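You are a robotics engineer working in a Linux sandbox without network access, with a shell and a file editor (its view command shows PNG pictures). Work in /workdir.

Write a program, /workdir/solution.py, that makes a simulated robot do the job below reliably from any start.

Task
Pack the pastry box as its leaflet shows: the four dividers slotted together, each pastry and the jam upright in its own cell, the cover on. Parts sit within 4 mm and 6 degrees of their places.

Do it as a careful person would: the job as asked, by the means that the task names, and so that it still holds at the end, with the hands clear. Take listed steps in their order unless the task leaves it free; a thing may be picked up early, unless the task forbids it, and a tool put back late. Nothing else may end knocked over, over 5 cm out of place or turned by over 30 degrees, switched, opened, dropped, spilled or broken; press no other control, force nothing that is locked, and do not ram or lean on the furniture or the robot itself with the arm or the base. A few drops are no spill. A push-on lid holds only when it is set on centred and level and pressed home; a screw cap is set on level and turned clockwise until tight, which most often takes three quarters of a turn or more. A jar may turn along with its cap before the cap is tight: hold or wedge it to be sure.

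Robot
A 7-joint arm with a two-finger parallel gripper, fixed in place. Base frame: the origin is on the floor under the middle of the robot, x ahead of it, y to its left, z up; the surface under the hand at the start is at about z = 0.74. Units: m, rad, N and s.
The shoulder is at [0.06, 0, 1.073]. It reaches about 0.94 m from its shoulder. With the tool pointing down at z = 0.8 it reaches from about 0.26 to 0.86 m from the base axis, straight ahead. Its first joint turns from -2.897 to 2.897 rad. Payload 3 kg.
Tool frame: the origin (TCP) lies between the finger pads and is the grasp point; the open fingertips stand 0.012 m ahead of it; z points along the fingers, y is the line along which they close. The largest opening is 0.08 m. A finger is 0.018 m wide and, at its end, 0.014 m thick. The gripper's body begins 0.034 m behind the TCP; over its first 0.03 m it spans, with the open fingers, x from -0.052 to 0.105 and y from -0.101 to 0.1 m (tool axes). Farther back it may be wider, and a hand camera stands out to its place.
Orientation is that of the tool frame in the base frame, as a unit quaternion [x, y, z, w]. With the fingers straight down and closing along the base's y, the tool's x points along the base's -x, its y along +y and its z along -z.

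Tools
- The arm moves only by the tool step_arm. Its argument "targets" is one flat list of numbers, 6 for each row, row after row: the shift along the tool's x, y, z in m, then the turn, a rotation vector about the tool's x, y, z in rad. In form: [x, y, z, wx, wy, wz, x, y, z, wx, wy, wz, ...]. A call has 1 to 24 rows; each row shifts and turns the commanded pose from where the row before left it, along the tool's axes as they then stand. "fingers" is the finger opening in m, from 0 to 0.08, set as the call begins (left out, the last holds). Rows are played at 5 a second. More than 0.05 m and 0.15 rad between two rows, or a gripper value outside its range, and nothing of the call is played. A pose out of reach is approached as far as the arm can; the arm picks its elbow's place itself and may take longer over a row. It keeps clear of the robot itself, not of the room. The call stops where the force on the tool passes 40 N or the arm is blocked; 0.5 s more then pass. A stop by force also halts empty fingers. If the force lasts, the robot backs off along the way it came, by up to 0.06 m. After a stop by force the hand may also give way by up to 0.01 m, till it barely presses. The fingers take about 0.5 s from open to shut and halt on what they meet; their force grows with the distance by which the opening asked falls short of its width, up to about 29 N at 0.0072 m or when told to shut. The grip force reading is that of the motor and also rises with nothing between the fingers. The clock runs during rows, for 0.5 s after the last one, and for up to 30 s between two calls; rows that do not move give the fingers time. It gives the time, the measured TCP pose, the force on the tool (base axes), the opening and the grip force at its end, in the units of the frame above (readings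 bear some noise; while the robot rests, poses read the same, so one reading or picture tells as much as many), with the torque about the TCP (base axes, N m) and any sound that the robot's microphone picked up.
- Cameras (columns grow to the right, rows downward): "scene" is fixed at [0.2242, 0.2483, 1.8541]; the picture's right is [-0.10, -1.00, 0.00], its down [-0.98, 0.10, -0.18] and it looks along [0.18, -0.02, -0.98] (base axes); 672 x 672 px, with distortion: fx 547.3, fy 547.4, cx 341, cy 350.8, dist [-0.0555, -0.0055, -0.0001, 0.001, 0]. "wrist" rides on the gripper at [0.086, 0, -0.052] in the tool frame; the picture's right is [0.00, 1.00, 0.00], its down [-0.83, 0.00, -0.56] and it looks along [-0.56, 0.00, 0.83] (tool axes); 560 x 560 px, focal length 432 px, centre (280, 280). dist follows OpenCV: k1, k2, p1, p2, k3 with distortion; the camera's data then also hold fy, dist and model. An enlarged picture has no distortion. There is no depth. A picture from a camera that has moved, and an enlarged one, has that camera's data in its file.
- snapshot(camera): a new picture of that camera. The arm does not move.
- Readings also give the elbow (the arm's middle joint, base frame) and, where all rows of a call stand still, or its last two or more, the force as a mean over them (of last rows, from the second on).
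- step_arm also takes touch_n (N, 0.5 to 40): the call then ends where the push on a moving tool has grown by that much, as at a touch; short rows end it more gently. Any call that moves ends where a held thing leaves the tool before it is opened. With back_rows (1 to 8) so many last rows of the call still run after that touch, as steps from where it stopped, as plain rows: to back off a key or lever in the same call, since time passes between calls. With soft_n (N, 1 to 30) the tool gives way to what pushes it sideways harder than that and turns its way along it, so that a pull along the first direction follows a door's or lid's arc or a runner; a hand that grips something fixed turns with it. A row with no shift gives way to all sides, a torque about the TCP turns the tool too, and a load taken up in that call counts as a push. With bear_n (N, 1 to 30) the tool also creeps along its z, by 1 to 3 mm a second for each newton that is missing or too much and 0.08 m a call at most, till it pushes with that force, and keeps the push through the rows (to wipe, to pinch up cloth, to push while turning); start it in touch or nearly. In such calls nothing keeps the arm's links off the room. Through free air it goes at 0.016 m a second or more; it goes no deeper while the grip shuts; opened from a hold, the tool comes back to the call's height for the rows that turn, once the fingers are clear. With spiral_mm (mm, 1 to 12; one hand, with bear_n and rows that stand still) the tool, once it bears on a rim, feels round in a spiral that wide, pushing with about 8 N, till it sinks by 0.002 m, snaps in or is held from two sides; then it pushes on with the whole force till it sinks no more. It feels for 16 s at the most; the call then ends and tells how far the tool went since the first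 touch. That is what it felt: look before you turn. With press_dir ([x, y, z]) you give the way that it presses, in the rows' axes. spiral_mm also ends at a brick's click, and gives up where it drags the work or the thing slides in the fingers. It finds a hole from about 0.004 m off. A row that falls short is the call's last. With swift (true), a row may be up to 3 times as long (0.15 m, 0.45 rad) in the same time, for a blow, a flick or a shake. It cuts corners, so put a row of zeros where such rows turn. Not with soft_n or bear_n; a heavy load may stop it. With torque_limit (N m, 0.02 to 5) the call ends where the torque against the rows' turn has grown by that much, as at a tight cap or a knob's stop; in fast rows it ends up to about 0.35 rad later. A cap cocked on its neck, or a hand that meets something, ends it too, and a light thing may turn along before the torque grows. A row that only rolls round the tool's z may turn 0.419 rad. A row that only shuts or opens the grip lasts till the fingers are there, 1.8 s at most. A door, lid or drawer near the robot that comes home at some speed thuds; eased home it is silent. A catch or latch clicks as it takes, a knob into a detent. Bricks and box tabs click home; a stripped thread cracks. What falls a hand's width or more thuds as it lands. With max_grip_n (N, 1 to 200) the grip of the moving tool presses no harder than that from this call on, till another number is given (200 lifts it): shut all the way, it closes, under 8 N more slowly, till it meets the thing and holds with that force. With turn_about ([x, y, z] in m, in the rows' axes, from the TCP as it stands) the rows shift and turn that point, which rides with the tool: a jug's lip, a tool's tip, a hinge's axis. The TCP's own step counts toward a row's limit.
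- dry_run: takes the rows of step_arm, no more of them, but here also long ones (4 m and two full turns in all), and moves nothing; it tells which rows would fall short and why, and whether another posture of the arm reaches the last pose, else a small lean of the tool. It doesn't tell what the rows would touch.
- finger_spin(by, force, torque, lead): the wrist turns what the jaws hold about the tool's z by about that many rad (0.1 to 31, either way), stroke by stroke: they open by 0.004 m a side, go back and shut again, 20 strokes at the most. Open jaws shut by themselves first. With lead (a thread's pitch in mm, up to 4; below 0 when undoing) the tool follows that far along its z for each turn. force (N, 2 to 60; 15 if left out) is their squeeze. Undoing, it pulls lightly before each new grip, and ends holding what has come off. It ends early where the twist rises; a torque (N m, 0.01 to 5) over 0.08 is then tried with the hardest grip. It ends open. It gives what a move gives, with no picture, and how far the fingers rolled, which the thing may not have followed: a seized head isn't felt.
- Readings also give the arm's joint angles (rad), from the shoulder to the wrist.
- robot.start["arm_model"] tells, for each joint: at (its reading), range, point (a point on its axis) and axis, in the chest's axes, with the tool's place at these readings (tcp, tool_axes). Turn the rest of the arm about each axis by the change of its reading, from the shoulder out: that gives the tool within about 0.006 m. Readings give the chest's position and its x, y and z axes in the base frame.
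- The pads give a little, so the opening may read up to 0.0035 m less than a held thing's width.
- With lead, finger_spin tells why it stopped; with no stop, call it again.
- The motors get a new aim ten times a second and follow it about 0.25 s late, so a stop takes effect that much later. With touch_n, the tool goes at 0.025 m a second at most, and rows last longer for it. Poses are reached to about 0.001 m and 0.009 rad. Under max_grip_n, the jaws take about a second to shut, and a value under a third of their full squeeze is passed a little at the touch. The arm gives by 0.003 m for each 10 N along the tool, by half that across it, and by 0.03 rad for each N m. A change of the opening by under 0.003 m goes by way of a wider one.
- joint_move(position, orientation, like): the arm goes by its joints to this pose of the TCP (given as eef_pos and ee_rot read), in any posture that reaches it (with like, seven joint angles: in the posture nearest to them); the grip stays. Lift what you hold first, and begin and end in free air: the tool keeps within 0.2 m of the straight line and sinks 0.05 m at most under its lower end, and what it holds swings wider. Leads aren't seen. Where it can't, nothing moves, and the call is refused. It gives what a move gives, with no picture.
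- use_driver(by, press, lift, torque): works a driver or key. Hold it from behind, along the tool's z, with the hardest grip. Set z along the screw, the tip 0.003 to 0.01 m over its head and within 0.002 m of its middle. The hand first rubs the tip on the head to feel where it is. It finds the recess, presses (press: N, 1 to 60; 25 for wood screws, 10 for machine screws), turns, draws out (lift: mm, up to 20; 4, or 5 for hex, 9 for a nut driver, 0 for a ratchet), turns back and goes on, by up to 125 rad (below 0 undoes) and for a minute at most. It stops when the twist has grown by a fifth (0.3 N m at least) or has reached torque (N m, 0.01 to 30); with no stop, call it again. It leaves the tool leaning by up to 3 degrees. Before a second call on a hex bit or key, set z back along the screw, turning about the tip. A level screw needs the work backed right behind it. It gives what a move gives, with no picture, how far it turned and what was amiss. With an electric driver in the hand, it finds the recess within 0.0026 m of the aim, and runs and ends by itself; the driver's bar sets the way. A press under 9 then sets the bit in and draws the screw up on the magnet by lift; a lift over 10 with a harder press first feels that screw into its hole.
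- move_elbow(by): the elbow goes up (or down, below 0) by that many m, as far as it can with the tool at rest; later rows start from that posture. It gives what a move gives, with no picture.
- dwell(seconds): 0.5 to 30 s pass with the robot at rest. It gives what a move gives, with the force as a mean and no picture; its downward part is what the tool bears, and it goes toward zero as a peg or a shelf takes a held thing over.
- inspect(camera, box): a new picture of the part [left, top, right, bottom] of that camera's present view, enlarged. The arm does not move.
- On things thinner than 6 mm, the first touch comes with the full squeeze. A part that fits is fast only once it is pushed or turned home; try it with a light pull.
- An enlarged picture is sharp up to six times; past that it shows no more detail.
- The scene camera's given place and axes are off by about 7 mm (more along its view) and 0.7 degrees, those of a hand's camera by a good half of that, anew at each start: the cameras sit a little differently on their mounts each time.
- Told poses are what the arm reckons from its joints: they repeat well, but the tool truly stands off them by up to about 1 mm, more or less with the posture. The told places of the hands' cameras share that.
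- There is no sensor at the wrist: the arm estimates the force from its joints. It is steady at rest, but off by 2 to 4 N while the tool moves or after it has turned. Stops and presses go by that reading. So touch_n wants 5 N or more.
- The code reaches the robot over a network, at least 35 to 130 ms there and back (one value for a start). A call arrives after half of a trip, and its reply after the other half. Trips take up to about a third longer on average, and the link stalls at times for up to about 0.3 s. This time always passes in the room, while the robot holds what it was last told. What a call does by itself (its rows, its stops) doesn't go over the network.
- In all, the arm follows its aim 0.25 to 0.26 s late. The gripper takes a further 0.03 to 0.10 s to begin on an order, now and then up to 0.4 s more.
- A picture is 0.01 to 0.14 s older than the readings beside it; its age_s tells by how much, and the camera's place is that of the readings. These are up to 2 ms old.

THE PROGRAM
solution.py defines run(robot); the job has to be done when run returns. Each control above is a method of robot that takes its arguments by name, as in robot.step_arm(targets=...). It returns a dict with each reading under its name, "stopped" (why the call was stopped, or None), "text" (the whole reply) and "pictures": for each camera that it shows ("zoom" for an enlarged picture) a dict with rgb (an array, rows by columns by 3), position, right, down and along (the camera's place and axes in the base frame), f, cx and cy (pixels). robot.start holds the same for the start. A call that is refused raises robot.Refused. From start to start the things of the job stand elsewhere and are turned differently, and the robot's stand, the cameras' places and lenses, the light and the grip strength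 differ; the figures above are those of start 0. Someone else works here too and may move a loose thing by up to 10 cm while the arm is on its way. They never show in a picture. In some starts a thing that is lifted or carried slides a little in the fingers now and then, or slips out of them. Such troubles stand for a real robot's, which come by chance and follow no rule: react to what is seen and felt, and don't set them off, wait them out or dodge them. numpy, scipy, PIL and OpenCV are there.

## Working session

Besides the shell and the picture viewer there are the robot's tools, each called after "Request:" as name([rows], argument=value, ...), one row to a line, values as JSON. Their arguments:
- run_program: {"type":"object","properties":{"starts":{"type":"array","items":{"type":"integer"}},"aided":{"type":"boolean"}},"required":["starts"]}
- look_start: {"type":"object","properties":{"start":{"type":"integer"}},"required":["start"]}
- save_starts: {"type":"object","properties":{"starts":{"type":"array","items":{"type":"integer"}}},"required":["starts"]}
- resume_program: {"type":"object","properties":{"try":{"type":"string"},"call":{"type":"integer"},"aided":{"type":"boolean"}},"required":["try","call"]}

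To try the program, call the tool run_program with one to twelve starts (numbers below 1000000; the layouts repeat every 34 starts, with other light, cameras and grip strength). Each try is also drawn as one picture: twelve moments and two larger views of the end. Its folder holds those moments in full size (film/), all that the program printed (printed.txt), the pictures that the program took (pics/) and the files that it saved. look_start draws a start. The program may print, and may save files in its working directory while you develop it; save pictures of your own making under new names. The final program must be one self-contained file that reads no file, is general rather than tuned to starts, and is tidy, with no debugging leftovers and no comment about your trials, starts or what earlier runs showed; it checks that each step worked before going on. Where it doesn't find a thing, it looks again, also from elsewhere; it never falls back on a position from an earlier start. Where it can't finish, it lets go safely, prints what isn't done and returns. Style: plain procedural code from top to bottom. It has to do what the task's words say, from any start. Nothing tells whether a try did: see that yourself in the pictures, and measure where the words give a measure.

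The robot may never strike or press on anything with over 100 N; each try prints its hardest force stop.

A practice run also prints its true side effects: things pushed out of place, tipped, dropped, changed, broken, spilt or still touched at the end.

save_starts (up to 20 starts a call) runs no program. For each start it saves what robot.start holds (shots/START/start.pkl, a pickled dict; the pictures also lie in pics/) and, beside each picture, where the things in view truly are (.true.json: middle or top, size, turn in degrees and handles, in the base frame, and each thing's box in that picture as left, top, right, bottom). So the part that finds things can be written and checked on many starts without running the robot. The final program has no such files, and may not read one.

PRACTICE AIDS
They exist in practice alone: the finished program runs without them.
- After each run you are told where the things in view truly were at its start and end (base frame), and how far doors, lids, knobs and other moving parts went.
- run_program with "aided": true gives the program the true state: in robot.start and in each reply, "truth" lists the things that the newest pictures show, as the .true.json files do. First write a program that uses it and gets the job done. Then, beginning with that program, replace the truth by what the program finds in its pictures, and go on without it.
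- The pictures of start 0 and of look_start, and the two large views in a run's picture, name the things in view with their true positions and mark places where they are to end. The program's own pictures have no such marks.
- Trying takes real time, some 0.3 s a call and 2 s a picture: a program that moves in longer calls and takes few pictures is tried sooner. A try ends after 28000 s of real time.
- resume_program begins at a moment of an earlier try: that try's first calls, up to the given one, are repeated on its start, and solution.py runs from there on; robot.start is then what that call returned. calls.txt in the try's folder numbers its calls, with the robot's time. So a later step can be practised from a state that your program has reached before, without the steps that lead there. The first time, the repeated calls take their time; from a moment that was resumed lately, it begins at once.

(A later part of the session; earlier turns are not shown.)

Request:
run_program(starts=[3000,3001,3002,3003,3004,3005,4000,4001,4002,4003], aided=true)

```text
start 3000: the program ran to its end; ended at 2429 s after 1101 calls; force stops 0; side effects: none; picture: runs/032_start3000/film.png
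truly, at the start (base frame, m): pastry box middle [0.417, 0.25, 0.752], turned 129.0 degrees; long divider middle [0.33, 0.49, 0.75], turned -44.0 degrees; short divider middle [0.371, 0.583, 0.752], turned -45.0 degrees; long divider middle [0.35, 0.562, 0.752], turned -45.0 degrees; short divider middle [0.392, 0.605, 0.752], turned -45.0 degrees; mini chocolate roll middle [0.617, -0.095, 0.755], turned 55.0 degrees; mini cinnamon swirl middle [0.538, 0.347, 0.755], turned 155.0 degrees; mini croissant middle [0.504, 0.494, 0.756], turned 128.0 degrees; mini brioche middle [0.648, 0.095, 0.761], turned -139.0 degrees; mini jam pot middle [0.754, 0.13, 0.762], turned -38.0 degrees; mini brioche middle [0.517, -0.012, 0.759], turned 137.0 degrees; mini croissant middle [0.857, 0.244, 0.756], turned -34.0 degrees; mini cinnamon swirl middle [0.85, 0.071, 0.755], turned 82.0 degrees; mini chocolate roll middle [0.643, 0.212, 0.757], turned 171.0 degrees; box cover middle [0.219, 0.45, 0.779], turned -45.0 degrees; pastry pan middle [0.652, 0.105, 0.753], turned -45.0 degrees
truly, at the end (base frame, m): pastry box middle [0.418, 0.251, 0.752], turned 129.0 degrees; long divider middle [0.439, 0.268, 0.753], turned -51.0 degrees; short divider middle [0.438, 0.227, 0.753], turned 39.0 degrees; long divider middle [0.398, 0.234, 0.753], turned -51.0 degrees; short divider middle [0.398, 0.276, 0.753], turned 39.0 degrees; mini cinnamon swirl middle [0.377, 0.218, 0.758], turned 134.0 degrees; mini jam pot middle [0.42, 0.25, 0.764], turned -59.0 degrees; mini brioche middle [0.458, 0.202, 0.762], turned -169.0 degrees; mini croissant middle [0.417, 0.168, 0.759], turned 127.0 degrees; mini cinnamon swirl middle [0.459, 0.284, 0.758], turned -45.0 degrees; mini chocolate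 roll middle [0.5, 0.236, 0.758], turned 134.0 degrees; box cover middle [0.357, 0.347, 0.795], turned -160.0 degrees; leaflet middle [0.714, 0.503, 0.873], turned -41.0 degrees; pastry pan middle [0.652, 0.105, 0.753], turned -45.0 degrees
y", line 1545, in overlook
    if tool is not None and travel(job, tool):
                            ~~~~~~^^^^^^^^^^^
  File "solution.py", line 1503, in travel
    arrived = move(job, route(job, goal))
  File "solution.py", line 1413, in move
    job.reading = job.robot.step_arm(targets=np.ravel(rows[first:first + 24]).tolist(), **options)
                  ~~~~~~~~~~~~~~~~~~^^^^^^^^^^^^^^^^^^^^^^^^^^^^^^^^^^^^^^^^^^^^^^^^^^^^^^^^^^^^^^
  File "solution.py", line 2242, in call
    if _D.n>_D.cap: raise KeyError('call cap')
                    ^^^^^^^^^^^^^^^^^^^^^^^^^^
KeyError: 'call cap'

start 3001: the program ran to its end; ended at 1384 s after 651 calls; force stops 0; side effects: none; picture: runs/032_start3001/film.png
truly, at the start (base frame, m): pastry box middle [0.428, 0.357, 0.752], turned -42.0 degrees; long divider middle [0.293, 0.576, 0.752], turned -45.0 degrees; short divider middle [0.336, 0.619, 0.752], turned -45.0 degrees; long divider middle [0.315, 0.598, 0.752], turned -45.0 degrees; short divider middle [0.357, 0.64, 0.752], turned -45.0 degrees; mini chocolate roll middle [0.56, -0.046, 0.755], turned -146.0 degrees; mini cinnamon swirl middle [0.347, 0.228, 0.755], turned 177.0 degrees; mini croissant middle [0.702, 0.011, 0.756], turned -143.0 degrees; mini brioche middle [0.626, 0.352, 0.759], turned 21.0 degrees; mini jam pot middle [0.623, 0.252, 0.762], turned 91.0 degrees; mini brioche middle [0.395, 0.171, 0.759], turned -77.0 degrees; mini croissant middle [0.76, 0.271, 0.756], turned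 6.0 degrees; mini cinnamon swirl middle [0.617, 0.14, 0.756], turned 5.0 degrees; mini chocolate roll middle [0.541, 0.101, 0.757], turned -159.0 degrees; box cover middle [0.21, 0.47, 0.779], turned 31.0 degrees; pastry pan middle [0.617, 0.14, 0.753], turned -45.0 degrees
truly, at the end (base frame, m): pastry box middle [0.43, 0.358, 0.752], turned -41.0 degrees; long divider middle [0.412, 0.338, 0.753], turned -41.0 degrees; long divider middle [0.447, 0.378, 0.753], turned -41.0 degrees; mini croissant middle [0.442, 0.276, 0.759], turned -38.0 degrees; mini brioche middle [0.482, 0.313, 0.762], turned 25.0 degrees; mini chocolate roll middle [0.512, 0.358, 0.758], turned 139.0 degrees; box cover middle [0.38, 0.385, 0.802], turned -30.0 degrees; leaflet middle [0.593, 0.593, 0.873], turned -48.0 degrees; pastry pan middle [0.617, 0.14, 0.753], turned -45.0 degrees
Stopped: the cover did not get into its place
Not in place: brioche, cover

start 3002: the program ran to its end; ended at 1702 s after 757 calls; force stops 0; side effects: none; picture: runs/032_start3002/film.png
truly, at the start (base frame, m): pastry box middle [0.322, 0.485, 0.752], turned 58.0 degrees; long divider middle [0.152, 0.718, 0.752], turned -45.0 degrees; short divider middle [0.194, 0.76, 0.752], turned -45.0 degrees; long divider middle [0.318, 0.725, 0.75], turned -43.0 degrees; short divider middle [0.216, 0.781, 0.752], turned -45.0 degrees; mini chocolate roll middle [0.535, 0.143, 0.755], turned 52.0 degrees; mini cinnamon swirl middle [0.449, 0.306, 0.756], turned -103.0 degrees; mini croissant middle [0.593, 0.28, 0.757], turned 86.0 degrees; mini brioche middle [0.165, 0.418, 0.759], turned 125.0 degrees; mini jam pot middle [0.209, 0.322, 0.761], turned -79.0 degrees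; mini brioche middle [0.374, 0.146, 0.759], turned -11.0 degrees; mini croissant middle [0.39, 0.252, 0.757], turned 161.0 degrees; mini cinnamon swirl middle [0.724, 0.397, 0.755], turned 75.0 degrees; mini chocolate roll middle [0.677, 0.457, 0.755], turned 170.0 degrees; box cover middle [0.062, 0.576, 0.779], turned -166.0 degrees
truly, at the end (base frame, m): pastry box middle [0.32, 0.483, 0.752], turned 58.0 degrees; box cover middle [0.32, 0.483, 0.782], turned 58.0 degrees; pastry pan middle [0.475, 0.281, 0.753], turned -45.0 degrees; leaflet middle [0.486, 0.734, 0.873], turned -46.0 degrees
The box is packed.

start 3003: the program ran to its end; ended at 3137 s after 1102 calls; force stops 0; side effects: none; picture: runs/032_start3003/film.png
truly, at the start (base frame, m): pastry box middle [0.26, 0.585, 0.752], turned -146.0 degrees; long divider middle [0.152, 0.788, 0.752], turned -45.0 degrees; short divider middle [0.194, 0.831, 0.752], turned -45.0 degrees; long divider middle [0.173, 0.81, 0.752], turned -45.0 degrees; short divider middle [0.216, 0.852, 0.752], turned -45.0 degrees; mini chocolate roll middle [0.452, 0.546, 0.755], turned -73.0 degrees; mini cinnamon swirl middle [0.715, 0.417, 0.755], turned 50.0 degrees; mini croissant middle [0.505, 0.169, 0.756], turned -140.0 degrees; mini brioche middle [0.453, 0.272, 0.761], turned -15.0 degrees; mini jam pot middle [0.607, 0.272, 0.761], turned 8.0 degrees; mini brioche middle [0.526, 0.301, 0.761], turned -65.0 degrees; mini croissant middle [0.621, 0.431, 0.756], turned -34.0 degrees; mini cinnamon swirl middle [0.384, 0.197, 0.755], turned -7.0 degrees; mini chocolate roll middle [0.58, 0.355, 0.757], turned -37.0 degrees; box cover middle [-0.005, 0.723, 0.779], turned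 -155.0 degrees; pastry pan middle [0.475, 0.352, 0.753], turned -45.0 degrees
truly, at the end (base frame, m): pastry box middle [0.262, 0.586, 0.752], turned -147.0 degrees; long divider middle [0.277, 0.564, 0.753], turned 33.0 degrees; short divider middle [0.289, 0.604, 0.753], turned -57.0 degrees; long divider middle [0.247, 0.609, 0.753], turned 33.0 degrees; short divider middle [0.236, 0.57, 0.753], turned 124.0 degrees; mini chocolate roll middle [0.241, 0.51, 0.758], turned -145.0 degrees; mini cinnamon swirl middle [0.233, 0.63, 0.758], turned 68.0 degrees; mini croissant middle [0.179, 0.596, 0.759], turned -147.0 degrees; mini brioche middle [0.314, 0.621, 0.762], turned -27.0 degrees; mini jam pot middle [0.261, 0.586, 0.764], turned -34.0 degrees; mini brioche middle [0.21, 0.55, 0.762], turned -77.0 degrees; mini croissant middle [0.342, 0.577, 0.759], turned -148.0 degrees; mini cinnamon swirl middle [0.291, 0.542, 0.758], turned 11.0 degrees; mini chocolate roll middle [0.286, 0.665, 0.758], turned 35.0 degrees; box cover middle [0.15, 0.662, 0.796], turned -151.0 degrees; leaflet middle [0.558, 0.698, 0.873], turned -44.0 degrees
line 1557, in look_closely
    if tool is not None and travel(job, tool):
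                            ~~~~~~^^^^^^^^^^^
  File "solution.py", line 1503, in travel
    arrived = move(job, route(job, goal))
  File "solution.py", line 1413, in move
    job.reading = job.robot.step_arm(targets=np.ravel(rows[first:first + 24]).tolist(), **options)
                  ~~~~~~~~~~~~~~~~~~^^^^^^^^^^^^^^^^^^^^^^^^^^^^^^^^^^^^^^^^^^^^^^^^^^^^^^^^^^^^^^
  File "solution.py", line 2242, in call
    if _D.n>_D.cap: raise KeyError('call cap')
                    ^^^^^^^^^^^^^^^^^^^^^^^^^^
KeyError: 'call cap'

start 3004: the program ran to its end; ended at 1220 s after 593 calls; force stops 0; side effects: none; picture: runs/032_start3004/film.png
truly, at the start (base frame, m): pastry box middle [0.467, 0.375, 0.752], turned -45.0 degrees; long divider middle [0.305, 0.584, 0.75], turned -45.0 degrees; short divider middle [0.371, 0.654, 0.752], turned -45.0 degrees; long divider middle [0.35, 0.633, 0.752], turned -45.0 degrees; short divider middle [0.392, 0.675, 0.752], turned -45.0 degrees; mini chocolate roll middle [0.425, 0.209, 0.755], turned 156.0 degrees; mini cinnamon swirl middle [0.327, 0.3, 0.755], turned 146.0 degrees; mini croissant middle [0.629, 0.4, 0.756], turned 138.0 degrees; mini brioche middle [0.613, 0.078, 0.761], turned 113.0 degrees; mini jam pot middle [0.722, 0.125, 0.762], turned 151.0 degrees; mini brioche middle [0.56, 0.023, 0.759], turned -179.0 degrees; mini croissant middle [0.82, 0.287, 0.756], turned 51.0 degrees; mini cinnamon swirl middle [0.613, 0.258, 0.756], turned 4.0 degrees; mini chocolate roll middle [0.757, 0.178, 0.757], turned -37.0 degrees; box cover middle [0.226, 0.485, 0.779], turned -130.0 degrees
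truly, at the end (base frame, m): pastry box middle [0.467, 0.375, 0.752], turned -44.0 degrees; box cover middle [0.431, 0.386, 0.803], turned -33.0 degrees; pastry pan middle [0.652, 0.175, 0.753], turned -45.0 degrees; leaflet middle [0.689, 0.623, 0.873], turned -47.0 degrees
Stopped: the cover did not get into its place
Not in place: cover

start 3005: the program ran to its end; ended at 3453 s after 1101 calls; force stops 0; side effects: none; picture: runs/032_start3005/film.png
truly, at the start (base frame, m): pastry box middle [0.52, 0.364, 0.752], turned -33.0 degrees; long divider middle [0.335, 0.576, 0.75], turned -46.0 degrees; short divider middle [0.407, 0.619, 0.752], turned -45.0 degrees; long divider middle [0.37, 0.613, 0.752], turned -45.0 degrees; short divider middle [0.428, 0.64, 0.752], turned -45.0 degrees; mini chocolate roll middle [0.646, 0.086, 0.757], turned -54.0 degrees; mini croissant middle [0.866, 0.251, 0.756], turned 133.0 degrees; mini brioche middle [0.519, 0.075, 0.759], turned 177.0 degrees; mini jam pot middle [0.788, 0.161, 0.762], turned -155.0 degrees; mini brioche middle [0.672, 0.155, 0.761], turned -51.0 degrees; mini croissant middle [0.458, 0.204, 0.756], turned -34.0 degrees; mini cinnamon swirl middle [0.914, 0.183, 0.755], turned 43.0 degrees; mini chocolate roll middle [0.726, 0.244, 0.757], turned 148.0 degrees; box cover middle [0.236, 0.499, 0.779], turned -59.0 degrees; pastry pan middle [0.687, 0.14, 0.753], turned -45.0 degrees
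truly, at the end (base frame, m): pastry box middle [0.521, 0.365, 0.752], turned -33.0 degrees; long divider middle [0.506, 0.343, 0.753], turned -33.0 degrees; short divider middle [0.494, 0.383, 0.753], turned -123.0 degrees; long divider middle [0.534, 0.388, 0.753], turned -33.0 degrees; short divider middle [0.547, 0.348, 0.753], turned -123.0 degrees; mini chocolate roll middle [0.6, 0.376, 0.758], turned -31.0 degrees; mini cinnamon swirl middle [0.55, 0.41, 0.758], turned 73.0 degrees; mini croissant middle [0.545, 0.286, 0.759], turned -35.0 degrees; mini brioche middle [0.468, 0.399, 0.762], turned 174.0 degrees; mini jam pot middle [0.521, 0.366, 0.764], turned -158.0 degrees; mini brioche middle [0.574, 0.331, 0.762], turned -39.0 degrees; mini cinnamon swirl middle [0.492, 0.321, 0.758], turned 160.0 degrees; mini chocolate roll middle [0.438, 0.355, 0.758], turned 149.0 degrees; box cover middle [0.39, 0.454, 0.796], turned -46.0 degrees; leaflet middle [0.719, 0.561, 0.873], turned -47.0 degrees; pastry pan middle [0.687, 0.14, 0.753], turned -45.0 degrees
le "solution.py", line 1698, in study_pastries
    views = look_closely(job, np.mean(near, axis=0))
  File "solution.py", line 1557, in look_closely
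    if tool is not None and travel(job, tool):
                            ~~~~~~^^^^^^^^^^^
  File "solution.py", line 1509, in travel
    mend_posture(job)
    ~~~~~~~~~~~~^^^^^
  File "solution.py", line 1493, in mend_posture
    job.robot.move_elbow(by=0.3)
    ~~~~~~~~~~~~~~~~~~~~^^^^^^^^
  File "solution.py", line 2242, in call
    if _D.n>_D.cap: raise KeyError('call cap')
                    ^^^^^^^^^^^^^^^^^^^^^^^^^^
KeyError: 'call cap'

start 4000: the program ran to its end; ended at 2565 s after 1103 calls; force stops 0; side effects: none; picture: runs/032_start4000/film.png
truly, at the start (base frame, m): pastry box middle [0.431, 0.481, 0.752], turned -45.0 degrees; long divider middle [0.293, 0.691, 0.75], turned -45.0 degrees; short divider middle [0.336, 0.76, 0.752], turned -45.0 degrees; long divider middle [0.315, 0.739, 0.752], turned -45.0 degrees; short divider middle [0.357, 0.781, 0.752], turned -45.0 degrees; mini chocolate roll middle [0.599, 0.501, 0.755], turned 37.0 degrees; mini cinnamon swirl middle [0.761, 0.356, 0.755], turned 94.0 degrees; mini croissant middle [0.598, 0.331, 0.757], turned -40.0 degrees; mini brioche middle [0.499, 0.601, 0.759], turned -140.0 degrees; mini jam pot middle [0.424, 0.273, 0.761], turned 3.0 degrees; mini brioche middle [0.369, 0.333, 0.759], turned 175.0 degrees; mini croissant middle [0.644, 0.191, 0.757], turned 101.0 degrees; mini cinnamon swirl middle [0.557, 0.26, 0.756], turned 175.0 degrees; mini chocolate roll middle [0.817, 0.413, 0.755], turned 128.0 degrees; box cover middle [0.18, 0.612, 0.779], turned 117.0 degrees
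truly, at the end (base frame, m): pastry box middle [0.431, 0.481, 0.752], turned -45.0 degrees; long divider middle [0.293, 0.691, 0.75], turned -45.0 degrees; short divider middle [0.336, 0.76, 0.752], turned -45.0 degrees; long divider middle [0.315, 0.739, 0.752], turned -45.0 degrees; short divider middle [0.357, 0.781, 0.752], turned -45.0 degrees; mini chocolate roll middle [0.599, 0.501, 0.755], turned 37.0 degrees; mini cinnamon swirl middle [0.761, 0.356, 0.755], turned 94.0 degrees; mini croissant middle [0.598, 0.331, 0.757], turned -40.0 degrees; mini brioche middle [0.499, 0.601, 0.759], turned -140.0 degrees; mini jam pot middle [0.424, 0.273, 0.761], turned 3.0 degrees; mini brioche middle [0.369, 0.333, 0.759], turned 175.0 degrees; mini croissant middle [0.644, 0.191, 0.757], turned 101.0 degrees; mini cinnamon swirl middle [0.557, 0.26, 0.756], turned 175.0 degrees; mini chocolate roll middle [0.817, 0.413, 0.755], turned 128.0 degrees; box cover middle [0.368, 0.525, 0.801], turned -5.0 degrees; leaflet middle [0.641, 0.715, 0.873], turned -39.0 degrees
y", line 1545, in overlook
    if tool is not None and travel(job, tool):
                            ~~~~~~^^^^^^^^^^^
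  File "solution.py", line 1503, in travel
    arrived = move(job, route(job, goal))
  File "solution.py", line 1413, in move
    job.reading = job.robot.step_arm(targets=np.ravel(rows[first:first + 24]).tolist(), **options)
                  ~~~~~~~~~~~~~~~~~~^^^^^^^^^^^^^^^^^^^^^^^^^^^^^^^^^^^^^^^^^^^^^^^^^^^^^^^^^^^^^^
  File "solution.py", line 2242, in call
    if _D.n>_D.cap: raise KeyError('call cap')
                    ^^^^^^^^^^^^^^^^^^^^^^^^^^
KeyError: 'call cap'

start 4001: the program ran to its end; ended at 2771 s after 1101 calls; force stops 0; side effects: none; picture: runs/032_start4001/film.png
truly, at the start (base frame, m): pastry box middle [0.396, 0.359, 0.752], turned -146.0 degrees; long divider middle [0.271, 0.623, 0.742], turned -40.0 degrees; short divider middle [0.371, 0.654, 0.752], turned -45.0 degrees; long divider middle [0.315, 0.667, 0.752], turned -48.0 degrees; short divider middle [0.392, 0.675, 0.752], turned -45.0 degrees; mini chocolate roll middle [0.617, -0.021, 0.755], turned -22.0 degrees; mini cinnamon swirl middle [0.601, 0.226, 0.756], turned -54.0 degrees; mini croissant middle [0.449, 0.146, 0.756], turned 93.0 degrees; mini brioche middle [0.673, 0.421, 0.759], turned -2.0 degrees; mini jam pot middle [0.709, 0.121, 0.762], turned 156.0 degrees; mini brioche middle [0.742, 0.302, 0.759], turned -60.0 degrees; mini croissant middle [0.537, 0.166, 0.757], turned -51.0 degrees; mini cinnamon swirl middle [0.539, 0.449, 0.755], turned -139.0 degrees; mini chocolate roll middle [0.88, 0.258, 0.755], turned 174.0 degrees; box cover middle [0.171, 0.502, 0.779], turned -45.0 degrees; pastry pan middle [0.652, 0.175, 0.753], turned -45.0 degrees
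truly, at the end (base frame, m): pastry box middle [0.396, 0.359, 0.752], turned -146.0 degrees; long divider middle [0.271, 0.623, 0.742], turned -40.0 degrees; short divider middle [0.371, 0.654, 0.752], turned -45.0 degrees; long divider middle [0.315, 0.667, 0.752], turned -48.0 degrees; short divider middle [0.392, 0.675, 0.752], turned -45.0 degrees; mini chocolate roll middle [0.617, -0.021, 0.755], turned -22.0 degrees; mini cinnamon swirl middle [0.601, 0.226, 0.756], turned -54.0 degrees; mini croissant middle [0.449, 0.146, 0.756], turned 93.0 degrees; mini brioche middle [0.673, 0.421, 0.759], turned -2.0 degrees; mini jam pot middle [0.709, 0.121, 0.762], turned 156.0 degrees; mini croissant middle [0.537, 0.166, 0.757], turned -51.0 degrees; mini cinnamon swirl middle [0.539, 0.449, 0.755], turned -139.0 degrees; box cover middle [0.328, 0.413, 0.796], turned -119.0 degrees; pastry pan middle [0.652, 0.175, 0.753], turned -45.0 degrees; leaflet middle [0.702, 0.595, 0.873], turned -45.0 degrees; feed shelf middle [0.065, 0.673, 0.75], turned 45.0 degrees
(job, plan, views)
                                               ~~~~~~~~^^^^^^^^^^^^^^^^^^
  File "solution.py", line 1868, in surround
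    take = approach(job, plan, views)
  File "solution.py", line 1824, in approach
    views = views + [look(job)]
                     ~~~~^^^^^
  File "solution.py", line 1516, in look
    picture = job.robot.snapshot(camera="wrist")["pictures"]["wrist"]
              ~~~~~~~~~~~~~~~~~~^^^^^^^^^^^^^^^^
  File "solution.py", line 2242, in call
    if _D.n>_D.cap: raise KeyError('call cap')
                    ^^^^^^^^^^^^^^^^^^^^^^^^^^
KeyError: 'call cap'

start 4002: the program ran to its end; ended at 2623 s after 1101 calls; force stops 0; side effects: none; picture: runs/032_start4002/film.png
truly, at the start (base frame, m): pastry box middle [0.519, 0.32, 0.752], turned -130.0 degrees; long divider middle [0.368, 0.573, 0.752], turned -45.0 degrees; short divider middle [0.407, 0.619, 0.752], turned -45.0 degrees; long divider middle [0.385, 0.598, 0.752], turned -45.0 degrees; short divider middle [0.428, 0.64, 0.752], turned -45.0 degrees; mini chocolate roll middle [0.704, 0.154, 0.757], turned -137.0 degrees; mini cinnamon swirl middle [0.786, 0.17, 0.756], turned -84.0 degrees; mini croissant middle [0.691, 0.267, 0.757], turned -123.0 degrees; mini brioche middle [0.45, 0.144, 0.759], turned -59.0 degrees; mini jam pot middle [0.718, 0.072, 0.762], turned -98.0 degrees; mini brioche middle [0.912, 0.249, 0.759], turned 46.0 degrees; mini croissant middle [0.827, 0.058, 0.756], turned 64.0 degrees; mini cinnamon swirl middle [0.771, 0.004, 0.755], turned 149.0 degrees; mini chocolate roll middle [0.611, -0.025, 0.755], turned 157.0 degrees; box cover middle [0.285, 0.445, 0.779], turned -73.0 degrees; pastry pan middle [0.687, 0.14, 0.753], turned -45.0 degrees
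truly, at the end (base frame, m): pastry box middle [0.519, 0.319, 0.752], turned -130.0 degrees; long divider middle [0.368, 0.573, 0.752], turned -45.0 degrees; short divider middle [0.407, 0.619, 0.752], turned -45.0 degrees; long divider middle [0.385, 0.598, 0.752], turned -45.0 degrees; short divider middle [0.428, 0.64, 0.752], turned -45.0 degrees; mini chocolate roll middle [0.704, 0.154, 0.757], turned -137.0 degrees; mini cinnamon swirl middle [0.786, 0.17, 0.756], turned -84.0 degrees; mini croissant middle [0.691, 0.267, 0.757], turned -123.0 degrees; mini brioche middle [0.45, 0.144, 0.759], turned -59.0 degrees; mini jam pot middle [0.718, 0.072, 0.762], turned -98.0 degrees; mini brioche middle [0.912, 0.249, 0.759], turned 46.0 degrees; mini croissant middle [0.827, 0.058, 0.756], turned 64.0 degrees; mini cinnamon swirl middle [0.771, 0.004, 0.755], turned 149.0 degrees; mini chocolate roll middle [0.611, -0.025, 0.755], turned 157.0 degrees; box cover middle [0.467, 0.365, 0.797], turned -118.0 degrees; leaflet middle [0.7, 0.59, 0.873], turned -39.0 degrees
y", line 1545, in overlook
    if tool is not None and travel(job, tool):
                            ~~~~~~^^^^^^^^^^^
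  File "solution.py", line 1503, in travel
    arrived = move(job, route(job, goal))
  File "solution.py", line 1413, in move
    job.reading = job.robot.step_arm(targets=np.ravel(rows[first:first + 24]).tolist(), **options)
                  ~~~~~~~~~~~~~~~~~~^^^^^^^^^^^^^^^^^^^^^^^^^^^^^^^^^^^^^^^^^^^^^^^^^^^^^^^^^^^^^^
  File "solution.py", line 2242, in call
    if _D.n>_D.cap: raise KeyError('call cap')
                    ^^^^^^^^^^^^^^^^^^^^^^^^^^
KeyError: 'call cap'

start 4003: the program ran to its end; ended at 1072 s after 517 calls; force stops 0; side effects: none; picture: runs/032_start4003/film.png
truly, at the start (base frame, m): pastry box middle [0.519, 0.485, 0.752], turned 55.0 degrees; long divider middle [0.33, 0.651, 0.75], turned -46.0 degrees; short divider middle [0.407, 0.689, 0.752], turned -45.0 degrees; long divider middle [0.385, 0.668, 0.752], turned -45.0 degrees; short divider middle [0.428, 0.711, 0.752], turned -45.0 degrees; mini chocolate roll middle [0.526, 0.136, 0.755], turned 54.0 degrees; mini cinnamon swirl middle [0.554, 0.302, 0.755], turned 41.0 degrees; mini croissant middle [0.391, 0.339, 0.756], turned 154.0 degrees; mini brioche middle [0.64, 0.127, 0.761], turned 75.0 degrees; mini jam pot middle [0.893, 0.239, 0.761], turned -55.0 degrees; mini brioche middle [0.795, 0.227, 0.761], turned 139.0 degrees; mini croissant middle [0.455, 0.286, 0.756], turned 24.0 degrees; mini cinnamon swirl middle [0.687, 0.211, 0.756], turned 5.0 degrees; mini chocolate roll middle [0.689, 0.017, 0.755], turned 15.0 degrees; box cover middle [0.252, 0.549, 0.779], turned -41.0 degrees; feed shelf middle [0.1, 0.709, 0.75], turned 45.0 degrees
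truly, at the end (base frame, m): pastry box middle [0.518, 0.488, 0.752], turned 56.0 degrees; long divider middle [0.322, 0.642, 0.741], turned -46.0 degrees; short divider middle [0.407, 0.689, 0.752], turned -45.0 degrees; long divider middle [0.385, 0.668, 0.755], turned -44.0 degrees; short divider middle [0.428, 0.711, 0.752], turned -45.0 degrees; mini chocolate roll middle [0.526, 0.136, 0.755], turned 54.0 degrees; mini cinnamon swirl middle [0.554, 0.302, 0.755], turned 41.0 degrees; mini croissant middle [0.391, 0.339, 0.756], turned 154.0 degrees; mini brioche middle [0.64, 0.127, 0.761], turned 75.0 degrees; mini jam pot middle [0.893, 0.239, 0.761], turned -55.0 degrees; mini brioche middle [0.795, 0.227, 0.761], turned 139.0 degrees; mini croissant middle [0.455, 0.286, 0.756], turned 24.0 degrees; mini cinnamon swirl middle [0.687, 0.211, 0.756], turned 5.0 degrees; mini chocolate roll middle [0.689, 0.017, 0.755], turned 15.0 degrees; box cover middle [0.517, 0.488, 0.782], turned 56.0 degrees; leaflet middle [0.805, 0.539, 0.873], turned -42.0 degrees
The box is packed.
```

```bash
cd /workdir; for d in runs/032_start300*; do echo "== $d $(cat $d/printed.txt | tr '\n' ' ')"; grep -E "SABOTAGE|nudge|check_laid (cho|cro)|TRUTH|Error|STOP.*(force|left)|lose|pastry box now" $d/debug.txt | sed -E 's/^ *([0-9]+) +[0-9]+ +/\1 /; s/@\[[^]]*\] m[0-9.]+ s[0-9.]+//; s/ u-?0 tip/ tip/; s/lean0 spin.* gap/gap/' | cut -c1-120; done
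```

```text
== runs/032_start3000 y", line 1545, in overlook     if tool is not None and travel(job, tool):                             ~~~~~~^^^^^^^^^^^   File "solution.py", line 1503, in travel     arrived = move(job, route(job, goal))   File "solution.py", line 1413, in move     job.reading = job.robot.step_arm(targets=np.ravel(rows[first:first + 24]).tolist(), **options)                   ~~~~~~~~~~~~~~~~~~^^^^^^^^^^^^^^^^^^^^^^^^^^^^^^^^^^^^^^^^^^^^^^^^^^^^^^^^^^^^^^   File "solution.py", line 2242, in call     if _D.n>_D.cap: raise KeyError('call cap')                     ^^^^^^^^^^^^^^^^^^^^^^^^^^ KeyError: 'call cap'  
57 STOP stopped in row 13: the force on the tool changed by as much as was ask [0.3969 0.2341 0.7635] [-1.1 -0.4 0.6] 0.
84 STOP stopped in row 14: the force on the tool changed by as much as was ask [0.4840 0.2096 0.7597] [0.5 0.1 1.4] 0.00
112 STOP stopped in row 13: the force on the tool changed by as much as was ask [0.4380 0.2254 0.7602] [-1.6 1.2 0.9] 0.
142 STOP stopped in row 14: the force on the tool changed by as much as was ask [0.3974 0.2738 0.7595] [-0.4 1.3 0.1] 0.
174 = check_laid crois err[1 1 -0] 1deg aside 
187 SABOTAGE off croissant 0 -4 0
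198 = check_laid crois err[0 0 -0] -1deg misfit 1.10 off [0.4 -4.4 0.0] -0.7 
203 nudge crois err[-1 0 -0] -1deg tip23 across90 gap46  misfit 1.10 off [0.4 -4.4 0.0] -0.7
213 = check_laid crois err[-1 0 -0] -0deg misfit 0.38 off [0.3 -0.2 0.0] -2.3 
245 SABOTAGE off chocolate roll 0.0 -4.5 0.0
253 = check_laid choco err[1 0 0] -2deg misfit 1.39 off [-0.1 -5.6 0.0] -2.2 
256 nudge choco err[1 0 0] -2deg tip23 across90 gap46  misfit 1.39 off [-0.1 -5.6 0.0] -2.2
266 = check_laid choco err[1 0 0] -2deg misfit 0.23 off [0.9 -0.3 0.0] -0.8 
279 SABOTAGE off brioche -4 2 0
283 STOP stopped in row 5: the force on the tool changed by as much as was aske [0.4596 0.1964 0.7826] [0.4 0.8 -0.6] 0.
323 STOP stopped in row 4: the force on the tool changed by as much as was aske [0.4203 0.2493 0.7773] [-0.1 0.9 0.2] 0.
359 STOP stopped in row 3: the force on the tool changed by as much as was aske [0.6439 0.2106 0.7662] [0.9 -0.3 -0.3] 0
363 SABOTAGE off chocolate roll 3.0 -2.5 5.0
371 = check_laid choco err[0 -0 0] 1deg misfit 1.24 off [4.2 -2.7 0.0] 5.1 
374 nudge choco err[-1 -0 0] 1deg tip23 across0 gap61  misfit 1.24 off [4.2 -2.7 0.0] 5.1
379 STOP stopped in row 4: the force on the tool changed by as much as was aske [0.5004 0.2396 0.7775] [-0.1 -0.9 1.0] 0
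388 = check_laid choco err[1 -0 0] -2deg misfit 0.62 off [0.0 -2.5 0.0] 3.3 
401 SABOTAGE off swirl 4 -2 0
448 STOP stopped in row 3: the force on the tool changed by as much as was aske [0.4870 0.4479 0.7655] [0.5 -1.7 1.3] 0.
451 = check_laid crois err[1 -1 -0] 1deg aside 
463 SABOTAGE off croissant 0 0 -8
471 = check_laid crois err[1 -1 -0] -1deg misfit 1.57 off [-1.3 1.4 -0.0] -9.4 
475 nudge crois err[1 -1 -0] -1deg tip23 across90 gap46  misfit 1.57 off [-1.3 1.4 -0.0] -9.4
480 STOP stopped in row 4: the force on the tool changed by as much as was aske [0.4190 0.3331 0.7785] [-1.7 -1.0 0.9] 0
485 = check_laid crois err[-0 -0 -0] 1deg misfit 0.33 off [0.3 0.4 -0.0] -2.0 
507 lose cover err[5 -10 29] -6deg tilt2
507 SABOTAGE drop cover u0.97
515 SABOTAGE result cover err[-1 -1 -1] 0deg tilt2 tilt 1.7
536 STOP stopped in row 14: the force on the tool changed by as much as was ask [0.2194 0.4498 0.8050] [2.1 0.2 1.9] 0.0
565 lose cover err[16 -24 39] -14deg tilt11
565 SABOTAGE drop cover u0.63
571 lose cover err[5 -14 -2] -0deg tilt11
571 lose crois err[3 165 -0] -1deg
571 lose choco err[-1 -1 0] -0deg
571 lose brioc err[-1 0 0]
608 lose cover err[5 -13 -1] -0deg tilt11
693 lose box err[0 -0 0] -0deg
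699 lose cover err[5 -14 -2] -0deg tilt11
704 lose cover err[5 -14 -2] -0deg tilt11
709 lose cover err[5 -14 -1] -0deg tilt11
714 lose cover err[5 -14 -2] -0deg tilt11
719 lose cover err[5 -14 -2] -0deg tilt11
724 lose cover err[5 -14 -2] -0deg tilt11
731 lose cover err[5 -14 -1] -0deg tilt11
    if _D.n>_D.cap: raise KeyError('call cap')
KeyError: 'call cap'
1101 TRUTH ['cho 1.3mm 5deg t0', 'cro 165.3mm 2deg t0', 'cov 113.7mm 71deg t11']
== runs/032_start3001 Stopped: the cover did not get into its place Not in place: brioche, cover 
84 STOP stopped in row 13: the force on the tool changed by as much as was ask [0.3645 0.3786 0.7647] [-1.7 -0.1 0.7] 0.
103 STOP stopped in row 10: the held thing left the tool; the commanded pose is [0.3913 0.4870 0.8164] [-0.2 0.4 -2.1] 0
103 lose short err[23 -75 48] -28deg tilt173
141 STOP stopped in row 14: the force on the tool changed by as much as was ask [0.4045 0.3788 0.7603] [-2.0 -0.8 3.0] 0
167 STOP stopped in row 6: the force on the tool changed by as much as was aske [0.4808 0.3692 0.7797] [0.0 -0.6 -1.5] 0
172 STOP stopped in row 12: the force on the tool changed by as much as was ask [0.4814 0.3700 0.7603] [2.5 0.2 4.2] 0.0
192 SABOTAGE off croissant -0.0 2.5 -6.0
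201 = check_laid crois err[-1 2 1] -2deg misfit 1.07 off [0.7 2.4 0.0] -6.4 
205 nudge crois err[-1 2 1] -2deg tip23 across90 gap46  misfit 1.07 off [0.7 2.4 0.0] -6.4
215 = check_laid crois err[1 0 1] 1deg misfit 0.45 off [1.8 0.2 0.0] -2.0 
251 SABOTAGE off chocolate roll -4.5 0.0 0.0
259 = check_laid choco err[0 0 1] 1deg misfit 1.22 off [-4.9 -0.4 0.0] 0.9 
265 nudge choco err[0 0 1] 1deg tip23 across90 gap46  misfit 1.22 off [-4.9 -0.4 0.0] 0.9
277 = check_laid choco err[0 1 1] -0deg misfit 0.46 off [-1.7 0.7 0.0] 0.3 
294 STOP stopped in row 5: the force on the tool changed by as much as was aske [0.3821 0.3993 0.7839] [0.7 1.3 3.1] 0.0
351 SABOTAGE off chocolate roll 0.0 -4.5 -0.0
360 = check_laid choco err[0 1 1] -1deg misfit 1.14 off [-0.4 -4.6 0.0] -0.3 
365 nudge choco err[-0 1 1] -1deg tip23 across90 gap46  misfit 1.14 off [-0.4 -4.6 -0.0] -0.3
376 = check_laid choco err[-0 1 1] -1deg misfit 0.18 off [0.2 -0.7 -0.0] 0.6 
421 STOP stopped in row 4: the force on the tool changed by as much as was aske [0.6184 0.0898 0.7708] [-0.5 0.6 2.7] 0.
424 = check_laid crois err[1 0 1] 0deg aside 
436 SABOTAGE off croissant 0.0 -2.5 6.0
446 = check_laid crois err[-0 1 1] 0deg misfit 1.29 off [-0.9 -1.8 0.0] 7.7 
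452 nudge crois err[-0 1 1] 0deg tip23 across90 gap46  misfit 1.29 off [-0.9 -1.8 0.0] 7.7
462 = check_laid crois err[1 1 1] -2deg misfit 0.31 off [0.5 -0.2 0.0] 1.9 
483 lose cover err[49 -26 33] -11deg tilt11
483 SABOTAGE drop cover u0.86
489 SABOTAGE result cover err[15 -0 0] -0deg tilt11 tilt 11.0
495 lose cover err[15 -1 0] -0deg tilt11
501 SABOTAGE result cover err[15 0 0] -0deg tilt11 tilt 11.0
507 lose cover err[15 -0 0] -0deg tilt11
513 SABOTAGE result cover err[15 1 -0] -0deg tilt11 tilt 11.0
519 lose cover err[15 0 -0] -0deg tilt11
525 SABOTAGE result cover err[14 1 -0] -0deg tilt11 tilt 10.9
531 lose cover err[14 -0 -0] -0deg tilt11
537 SABOTAGE result cover err[14 0 0] -0deg tilt11 tilt 10.9
543 lose cover err[14 -0 0] -0deg tilt11
549 SABOTAGE result cover err[15 1 -0] -0deg tilt11 tilt 10.9
555 lose cover err[14 0 -0] -0deg tilt11
561 SABOTAGE result cover err[15 0 -0] -0deg tilt11 tilt 10.9
567 lose cover err[14 -0 -0] -0deg tilt11
573 SABOTAGE result cover err[15 1 -0] -0deg tilt11 tilt 10.9
579 lose cover err[14 0 -0] -0deg tilt11
585 SABOTAGE result cover err[14 0 -0] -0deg tilt11 tilt 10.9
591 lose cover err[14 -0 -0] -0deg tilt11
597 SABOTAGE result cover err[14 1 -0] -0deg tilt11 tilt 10.9
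603 lose cover err[14 -0 -0] -0deg tilt11
609 SABOTAGE result cover err[15 0 -0] -0deg tilt11 tilt 10.9
615 lose cover err[14 -0 -0] -0deg tilt11
621 SABOTAGE result cover err[15 0 -0] -0deg tilt11 tilt 10.9
627 lose cover err[14 -0 -0] -0deg tilt11
633 SABOTAGE result cover err[14 1 -0] -0deg tilt11 tilt 10.8
639 lose cover err[14 -0 -0] -0deg tilt11
645 SABOTAGE result cover err[15 0 -0] -0deg tilt11 tilt 10.9
651 lose cover err[14 -0 -0] -0deg tilt11
651 TRUTH ['cov 56.8mm 11deg t11']
== runs/032_start3002 The box is packed. 
85 STOP stopped in row 13: the force on the tool changed by as much as was ask [0.3439 0.4703 0.7678] [1.3 -0.2 0.1] 0.0
111 STOP stopped in row 14: the force on the tool changed by as much as was ask [0.3143 0.4534 0.7642] [1.0 1.3 0.7] 0.0
157 SABOTAGE off croissant 0 0 -10
168 = check_laid crois err[0 1 -0] -0deg misfit 1.68 off [0.1 -0.1 0.0] -10.1 
171 nudge crois err[0 1 -0] -0deg tip23 across90 gap46  misfit 1.68 off [0.1 -0.1 0.0] -10.1
181 = check_laid crois err[0 1 -0] -1deg misfit 0.34 off [0.8 0.1 0.0] 2.0 
214 SABOTAGE off chocolate roll 4.5 -0.0 -0.0
222 = check_laid choco err[0 -0 0] 2deg misfit 1.02 off [4.0 -0.6 -0.0] 1.7 
227 nudge choco err[1 -0 0] 2deg tip23 across0 gap61  misfit 1.02 off [4.0 -0.6 -0.0] 1.7
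234 STOP stopped in row 2: the held thing left the tool; the commanded pose is  [0.3117 0.5684 0.7774] [0.3 0.1 0.7] 0.0
234 TRUE pastry box now [0.32, 0.481, 0.752] 59.0 0 nearest old 4 mm
240 = check_laid choco err[0 0 0] -1deg misfit 1.47 off [5.9 -0.3 -0.0] -1.5 
243 nudge choco err[0 0 0] -1deg tip23 across0 gap61  misfit 1.47 off [5.9 -0.3 -0.0] -1.5
253 = check_laid choco err[1 -1 0] -1deg misfit 0.06 off [-0.2 0.1 -0.0] -0.2 
328 SABOTAGE off chocolate roll 3.0 -2.5 5.0
336 = check_laid choco err[1 -1 0] -1deg misfit 1.02 off [3.2 -2.5 -0.0] 4.8 
339 nudge choco err[1 -1 0] -1deg tip23 across0 gap61  misfit 1.02 off [3.2 -2.5 -0.0] 4.8
353 = check_laid choco err[-1 1 0] -1deg misfit 0.39 off [0.6 1.4 -0.0] -0.9 (4s)
392 = check_laid crois err[0 -0 0] 1deg aside 
404 SABOTAGE off croissant 0 -4 0
405 STOP stopped in row 13: the held thing left the tool; the commanded pose is [0.4037 0.5073 0.8207] [0.6 -0.8 2.0] 0.
406 lose crois err[18 -2 49] -5deg tilt69
435 STOP stopped in row 5: the held thing left the tool; the commanded pose is  [0.3847 0.5063 0.8049] [-0.1 -1.2 1.3] 0
436 lose crois err[-12 -1 21] 3deg tilt69
468 STOP stopped in row 4: the held thing left the tool; the commanded pose is  [0.3923 0.5113 0.7993] [-0.3 -0.3 2.1] 0
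469 lose crois err[-0 -2 19] 173deg tilt69
498 STOP stopped in row 5: the held thing left the tool; the commanded pose is  [0.3886 0.5115 0.8042] [-0.6 -1.6 0.6] 0
499 lose crois err[-9 -0 23] 1deg tilt70
529 STOP stopped in row 6: the held thing left the tool; the commanded pose is  [0.4316 0.4326 0.8336] [-1.4 0.3 -0.1] 0
530 lose crois err[-6 2 61] -45deg tilt121
565 lose crois err[13 16 8] -30deg tilt108
602 lose crois err[-9 9 6] -7deg
643 = check_laid crois err[1 -0 -0] -0deg misfit 0.59 off [-0.2 0.7 -0.0] 3.5 
667 lose cover err[8 -7 30] -6deg
667 SABOTAGE drop cover u0.98
673 SABOTAGE result cover err[1 -0 -1] 0deg tilt 0.1
720 lose cover err[25 -6 55] -11deg
720 SABOTAGE drop cover u0.30
726 SABOTAGE result cover err[-0 0 -1] 0deg tilt 0.2
757 TRUTH ['lon 0.5mm 2deg t4', 'cro 0.7mm 4deg t0', 'cro 1.5mm 4deg t0']
== runs/032_start3003 line 1557, in look_closely     if tool is not None and travel(job, tool):                             ~~~~~~^^^^^^^^^^^   File "solution.py", line 1503, in travel     arrived = move(job, route(job, goal))   File "solution.py", line 1413, in move     job.reading = job.robot.step_arm(targets=np.ravel(rows[first:first + 24]).tolist(), **options)                   ~~~~~~~~~~~~~~~~~~^^^^^^^^^^^^^^^^^^^^^^^^^^^^^^^^^^^^^^^^^^^^^^^^^^^^^^^^^^^^^^   File "solution.py", line 2242, in call     if _D.n>_D.cap: raise KeyError('call cap')                     ^^^^^^^^^^^^^^^^^^^^^^^^^^ KeyError: 'call cap'  
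77 STOP stopped in row 13: the force on the tool changed by as much as was ask [0.3099 0.5852 0.7635] [0.1 1.0 2.3] 0.00
128 STOP stopped in row 14: the force on the tool changed by as much as was ask [0.3122 0.5690 0.7636] [0.1 -1.0 1.5] 0.
154 STOP stopped in row 13: the force on the tool changed by as much as was ask [0.2113 0.6065 0.7629] [-0.5 0.9 0.8] 0.
180 = check_laid crois err[0 -1 0] -2deg aside 
194 SABOTAGE off croissant 0.0 -2.5 -6.0
205 = check_laid crois err[0 -1 -0] -1deg misfit 0.44 off [1.7 -0.2 -0.0] -2.7 
238 SABOTAGE off chocolate roll -4.5 0.0 -0.0
246 = check_laid choco err[-0 -1 0] -2deg misfit 1.14 off [-4.5 -0.5 0.0] -1.7 
249 nudge choco err[0 -1 0] -2deg tip23 across90 gap46  misfit 1.14 off [-4.5 -0.5 0.0] -1.7
254 STOP stopped in row 4: the force on the tool changed by as much as was aske [0.2428 0.5093 0.7774] [-2.2 1.8 0.7] 0.
261 = check_laid choco err[0 -0 0] -1deg misfit 0.82 off [-3.2 -0.6 0.0] 0.6 
350 STOP stopped in row 5: the held thing left the tool; the commanded pose is  [0.5801 0.3548 0.8181] [-0.8 -0.3 2.4] 0
351 lose choco err[4 -7 54] -0deg
382 STOP stopped in row 5: the held thing left the tool; the commanded pose is  [0.5757 0.3614 0.8195] [0.7 -1.1 1.2] 0.
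383 lose choco err[2 17 53] 0deg
413 SABOTAGE off chocolate roll -3.0 -2.5 -5.0
421 = check_laid choco err[0 -1 0] -3deg misfit 1.56 off [-1.7 -4.7 0.0] -9.3 
424 nudge choco err[0 -1 0] -3deg tip23 across90 gap46  misfit 1.56 off [-1.7 -4.7 0.0] -9.3
436 = check_laid choco err[0 -1 0] -3deg misfit 0.40 off [-0.6 1.5 0.0] -1.2 
448 SABOTAGE off swirl 4 2 0
499 = check_laid crois err[-0 -0 0] -2deg aside 
512 STOP stopped in row 5: the held thing left the tool; the commanded pose is  [0.4589 0.3001 0.8210] [1.4 -2.5 -0.7] 0
513 lose crois err[-3 -6 54] 8deg
546 SABOTAGE off croissant 0 4 0
555 = check_laid crois err[1 -0 -0] 1deg misfit 1.23 off [-0.2 4.9 -0.0] 2.2 
559 nudge crois err[1 -0 -0] 1deg tip23 across90 gap46  misfit 1.23 off [-0.2 4.9 -0.0] 2.2
564 STOP stopped in row 4: the force on the tool changed by as much as was aske [0.1814 0.5906 0.7789] [-0.8 2.5 -0.7] 0
570 = check_laid crois err[0 -1 -0] 0deg misfit 0.43 off [1.7 -0.4 -0.0] 0.0 
588 lose cover err[0 0 56] 0deg
594 SABOTAGE result cover err[1 0 -1] 0deg tilt 0.2
614 lose cover err[48 -16 55] 2deg
614 SABOTAGE drop cover u0.16
620 SABOTAGE result cover err[0 1 -1] 0deg tilt 0.4
640 lose cover err[50 -29 39] 2deg tilt8
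640 SABOTAGE drop cover u0.53
646 lose cover err[10 -7 -1] 0deg tilt8
646 lose swirl err[1 0 -0]
646 lose crois err[0 -0 -0] -0deg
685 lose cover err[9 -7 -1] 0deg tilt8
769 lose short err[-0 0 -0] 0deg
775 lose cover err[10 -7 -1] 0deg tilt8
818 lose cover err[10 -7 -1] 0deg tilt8
867 lose cover err[10 -7 -1] 0deg tilt8
918 lose cover err[10 -7 -2] 0deg tilt8
965 lose cover err[10 -7 -1] 0deg tilt8
1000 lose cover err[10 -7 -1] 0deg tilt8
1059 lose cover err[10 -7 -1] 0deg tilt8
1059 lose brioc err[-1 0 0]
    views = look_closely(job, np.mean(near, axis=0))
  File "solution.py", line 1557, in look_closely
    if _D.n>_D.cap: raise KeyError('call cap')
KeyError: 'call cap'
1101 TRUTH ['cho 4.1mm 2deg t0', 'cov 135.4mm 4deg t8']
== runs/032_start3004 Stopped: the cover did not get into its place Not in place: cover 
87 STOP stopped in row 13: the force on the tool changed by as much as was ask [0.4256 0.3794 0.7646] [-1.4 -1.4 2.5] 0.
111 STOP stopped in row 13: the force on the tool changed by as much as was ask [0.4439 0.3976 0.7602] [0.0 -0.8 2.4] 0.
164 SABOTAGE off croissant -0.0 2.5 -6.0
173 = check_laid crois err[0 0 0] -0deg misfit 0.93 off [0.3 2.6 -0.0] -5.6 
176 nudge crois err[-0 0 0] -0deg tip23 across90 gap46  misfit 0.93 off [0.3 2.6 -0.0] -5.6
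181 STOP stopped in row 4: the force on the tool changed by as much as was aske [0.4604 0.4592 0.7779] [1.7 3.2 4.2] 0.0
186 = check_laid crois err[0 0 0] 1deg misfit 0.29 off [-0.2 1.1 -0.0] -0.7 
222 SABOTAGE off chocolate roll -0.0 4.5 0.0
226 STOP stopped in row 1: the force on the tool changed by as much as was aske [0.5517 0.3718 0.8001] [1.9 1.1 1.8] 0.0
231 = check_laid choco err[0 1 1] -2deg misfit 1.48 off [-0.2 5.9 0.0] -1.3 
235 nudge choco err[-0 1 1] -2deg tip23 across90 gap46  misfit 1.48 off [-0.2 5.9 0.0] -1.3
246 = check_laid choco err[-1 1 1] 0deg misfit 0.42 off [-0.3 -0.1 0.0] 2.5 
259 SABOTAGE off brioche -4 2 0
352 SABOTAGE off chocolate roll 4.5 0.0 0.0
360 = check_laid choco err[-1 -0 1] -1deg misfit 1.10 off [4.3 -0.8 0.0] -2.0 
365 nudge choco err[-1 0 1] -1deg tip23 across0 gap61  misfit 1.10 off [4.3 -0.8 0.0] -2.0
375 = check_laid choco err[-1 1 1] -1deg misfit 0.28 off [-0.2 1.1 0.0] 0.7 
409 SABOTAGE off croissant -0.0 2.5 6.0
419 = check_laid crois err[-0 0 0] 1deg misfit 1.12 off [0.1 2.8 0.0] 6.7 
424 nudge crois err[1 1 0] 1deg tip23 across90 gap46  misfit 1.12 off [0.1 2.8 0.0] 6.7
429 STOP stopped in row 3: the force on the tool changed by as much as was aske [0.4764 0.2948 0.7796] [-1.4 -1.1 1.4] 0
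434 = check_laid crois err[-0 0 0] -2deg misfit 0.18 off [0.7 0.1 0.0] 0.8 
457 lose cover err[30 -6 32] -5deg tilt11
457 SABOTAGE drop cover u0.95
467 SABOTAGE result cover err[15 1 -0] 0deg tilt11 tilt 11.3
473 lose cover err[15 1 -0] 0deg tilt11
479 SABOTAGE result cover err[15 0 -0] 1deg tilt11 tilt 11.2
485 lose cover err[15 0 -0] 1deg tilt11
491 SABOTAGE result cover err[15 1 -0] 0deg tilt11 tilt 11.2
497 lose cover err[15 1 -0] 0deg tilt11
503 SABOTAGE result cover err[15 1 -0] 1deg tilt11 tilt 11.4
509 lose cover err[15 1 -0] 1deg tilt11
515 SABOTAGE result cover err[15 0 -1] 1deg tilt11 tilt 11.2
521 lose cover err[15 0 -1] 1deg tilt11
527 SABOTAGE result cover err[15 1 -1] 1deg tilt11 tilt 11.3
533 lose cover err[15 1 -1] 1deg tilt11
539 SABOTAGE result cover err[15 1 -0] 1deg tilt11 tilt 11.3
545 lose cover err[15 1 -0] 1deg tilt11
551 SABOTAGE result cover err[15 0 -0] 1deg tilt11 tilt 11.3
557 lose cover err[15 0 -0] 1deg tilt11
563 SABOTAGE result cover err[15 0 -0] 1deg tilt11 tilt 11.1
569 lose cover err[15 0 -0] 1deg tilt11
575 SABOTAGE result cover err[15 1 -0] 1deg tilt11 tilt 11.4
581 lose cover err[15 1 -0] 1deg tilt11
587 SABOTAGE result cover err[15 1 -0] 1deg tilt11 tilt 11.3
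593 lose cover err[15 1 -0] 1deg tilt11
593 TRUTH ['cov 37.6mm 11deg t11']
== runs/032_start3005 le "solution.py", line 1698, in study_pastries     views = look_closely(job, np.mean(near, axis=0))   File "solution.py", line 1557, in look_closely     if tool is not None and travel(job, tool):                             ~~~~~~^^^^^^^^^^^   File "solution.py", line 1509, in travel     mend_posture(job)     ~~~~~~~~~~~~^^^^^   File "solution.py", line 1493, in mend_posture     job.robot.move_elbow(by=0.3)     ~~~~~~~~~~~~~~~~~~~~^^^^^^^^   File "solution.py", line 2242, in call     if _D.n>_D.cap: raise KeyError('call cap')                     ^^^^^^^^^^^^^^^^^^^^^^^^^^ KeyError: 'call cap'  
155 SABOTAGE off croissant 0.0 -2.5 6.0
163 = check_laid crois err[-3 2 1] -1deg misfit 1.14 off [-1.3 -2.1 0.0] 6.8 
169 nudge crois err[-3 2 1] -1deg tip23 across90 gap46  misfit 1.14 off [-1.3 -2.1 0.0] 6.8
182 = check_laid crois err[-2 2 1] -2deg misfit 0.59 off [-1.2 -0.7 0.0] 3.5 
215 SABOTAGE off chocolate roll -3.0 2.5 -5.0
223 = check_laid choco err[-1 1 1] -1deg misfit 1.05 off [-3.3 2.6 0.0] -6.0 
226 nudge choco err[-1 1 1] -1deg tip23 across90 gap46  misfit 1.05 off [-3.3 2.6 0.0] -6.0
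237 = check_laid choco err[-1 1 1] -1deg misfit 0.60 off [-2.1 -1.1 0.0] 0.2 
312 SABOTAGE off chocolate roll -3.0 2.5 5.0
320 = check_laid choco err[-1 1 1] -1deg misfit 1.22 off [-3.5 3.4 -0.0] 5.2 
323 nudge choco err[-0 1 1] -1deg tip23 across90 gap46  misfit 1.22 off [-3.5 3.4 -0.0] 5.2
333 = check_laid choco err[-2 1 1] -1deg misfit 0.39 off [-1.6 0.2 0.0] 0.7 
347 SABOTAGE off swirl 4 2 0
400 = check_laid crois err[-1 1 1] 0deg aside 
413 SABOTAGE off croissant 0 0 -10
422 = check_laid crois err[-1 2 1] -1deg misfit 1.39 off [-1.2 1.0 0.0] -8.3 
426 nudge crois err[-2 1 1] -1deg tip23 across90 gap46  misfit 1.39 off [-1.2 1.0 0.0] -8.3
437 = check_laid crois err[-0 1 1] 1deg misfit 0.30 off [0.5 -0.8 0.0] -1.8 
461 lose cover err[34 -20 39] 5deg tilt10
461 SABOTAGE drop cover u0.57
467 lose cover err[8 -9 -0] 0deg tilt10
467 lose brioc err[-2 1 1]
467 lose choco err[-2 1 1] -0deg
467 lose crois err[-2 1 1] -0deg
502 lose cover err[7 -7 0] 0deg tilt10
587 lose crois err[-51 -92 1] -159deg
593 lose cover err[9 -8 -0] 0deg tilt10
664 SABOTAGE result cover err[9 -9 0] 1deg tilt10 tilt 9.8
690 lose cover err[9 -9 0] 1deg tilt10
717 lose cover err[9 -9 -0] 0deg tilt10
754 lose cover err[8 -8 -0] 0deg tilt10
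781 lose cover err[7 -7 0] -0deg tilt10
876 lose cover err[9 -8 0] -0deg tilt10
903 lose cover err[8 -7 0] -0deg tilt10
936 lose cover err[8 -8 -0] -0deg tilt10
975 lose cover err[9 -8 -0] -0deg tilt10
1016 lose cover err[9 -8 -0] -0deg tilt10
1051 lose cover err[9 -8 -0] -0deg tilt10
1094 lose cover err[9 -8 -0] -0deg tilt10
    views = look_closely(job, np.mean(near, axis=0))
  File "solution.py", line 1557, in look_closely
    if _D.n>_D.cap: raise KeyError('call cap')
KeyError: 'call cap'
1101 TRUTH ['cro 1.3mm 6deg t0', 'cho 2.8mm 2deg t0', 'cov 158.4mm 13deg t10']
```

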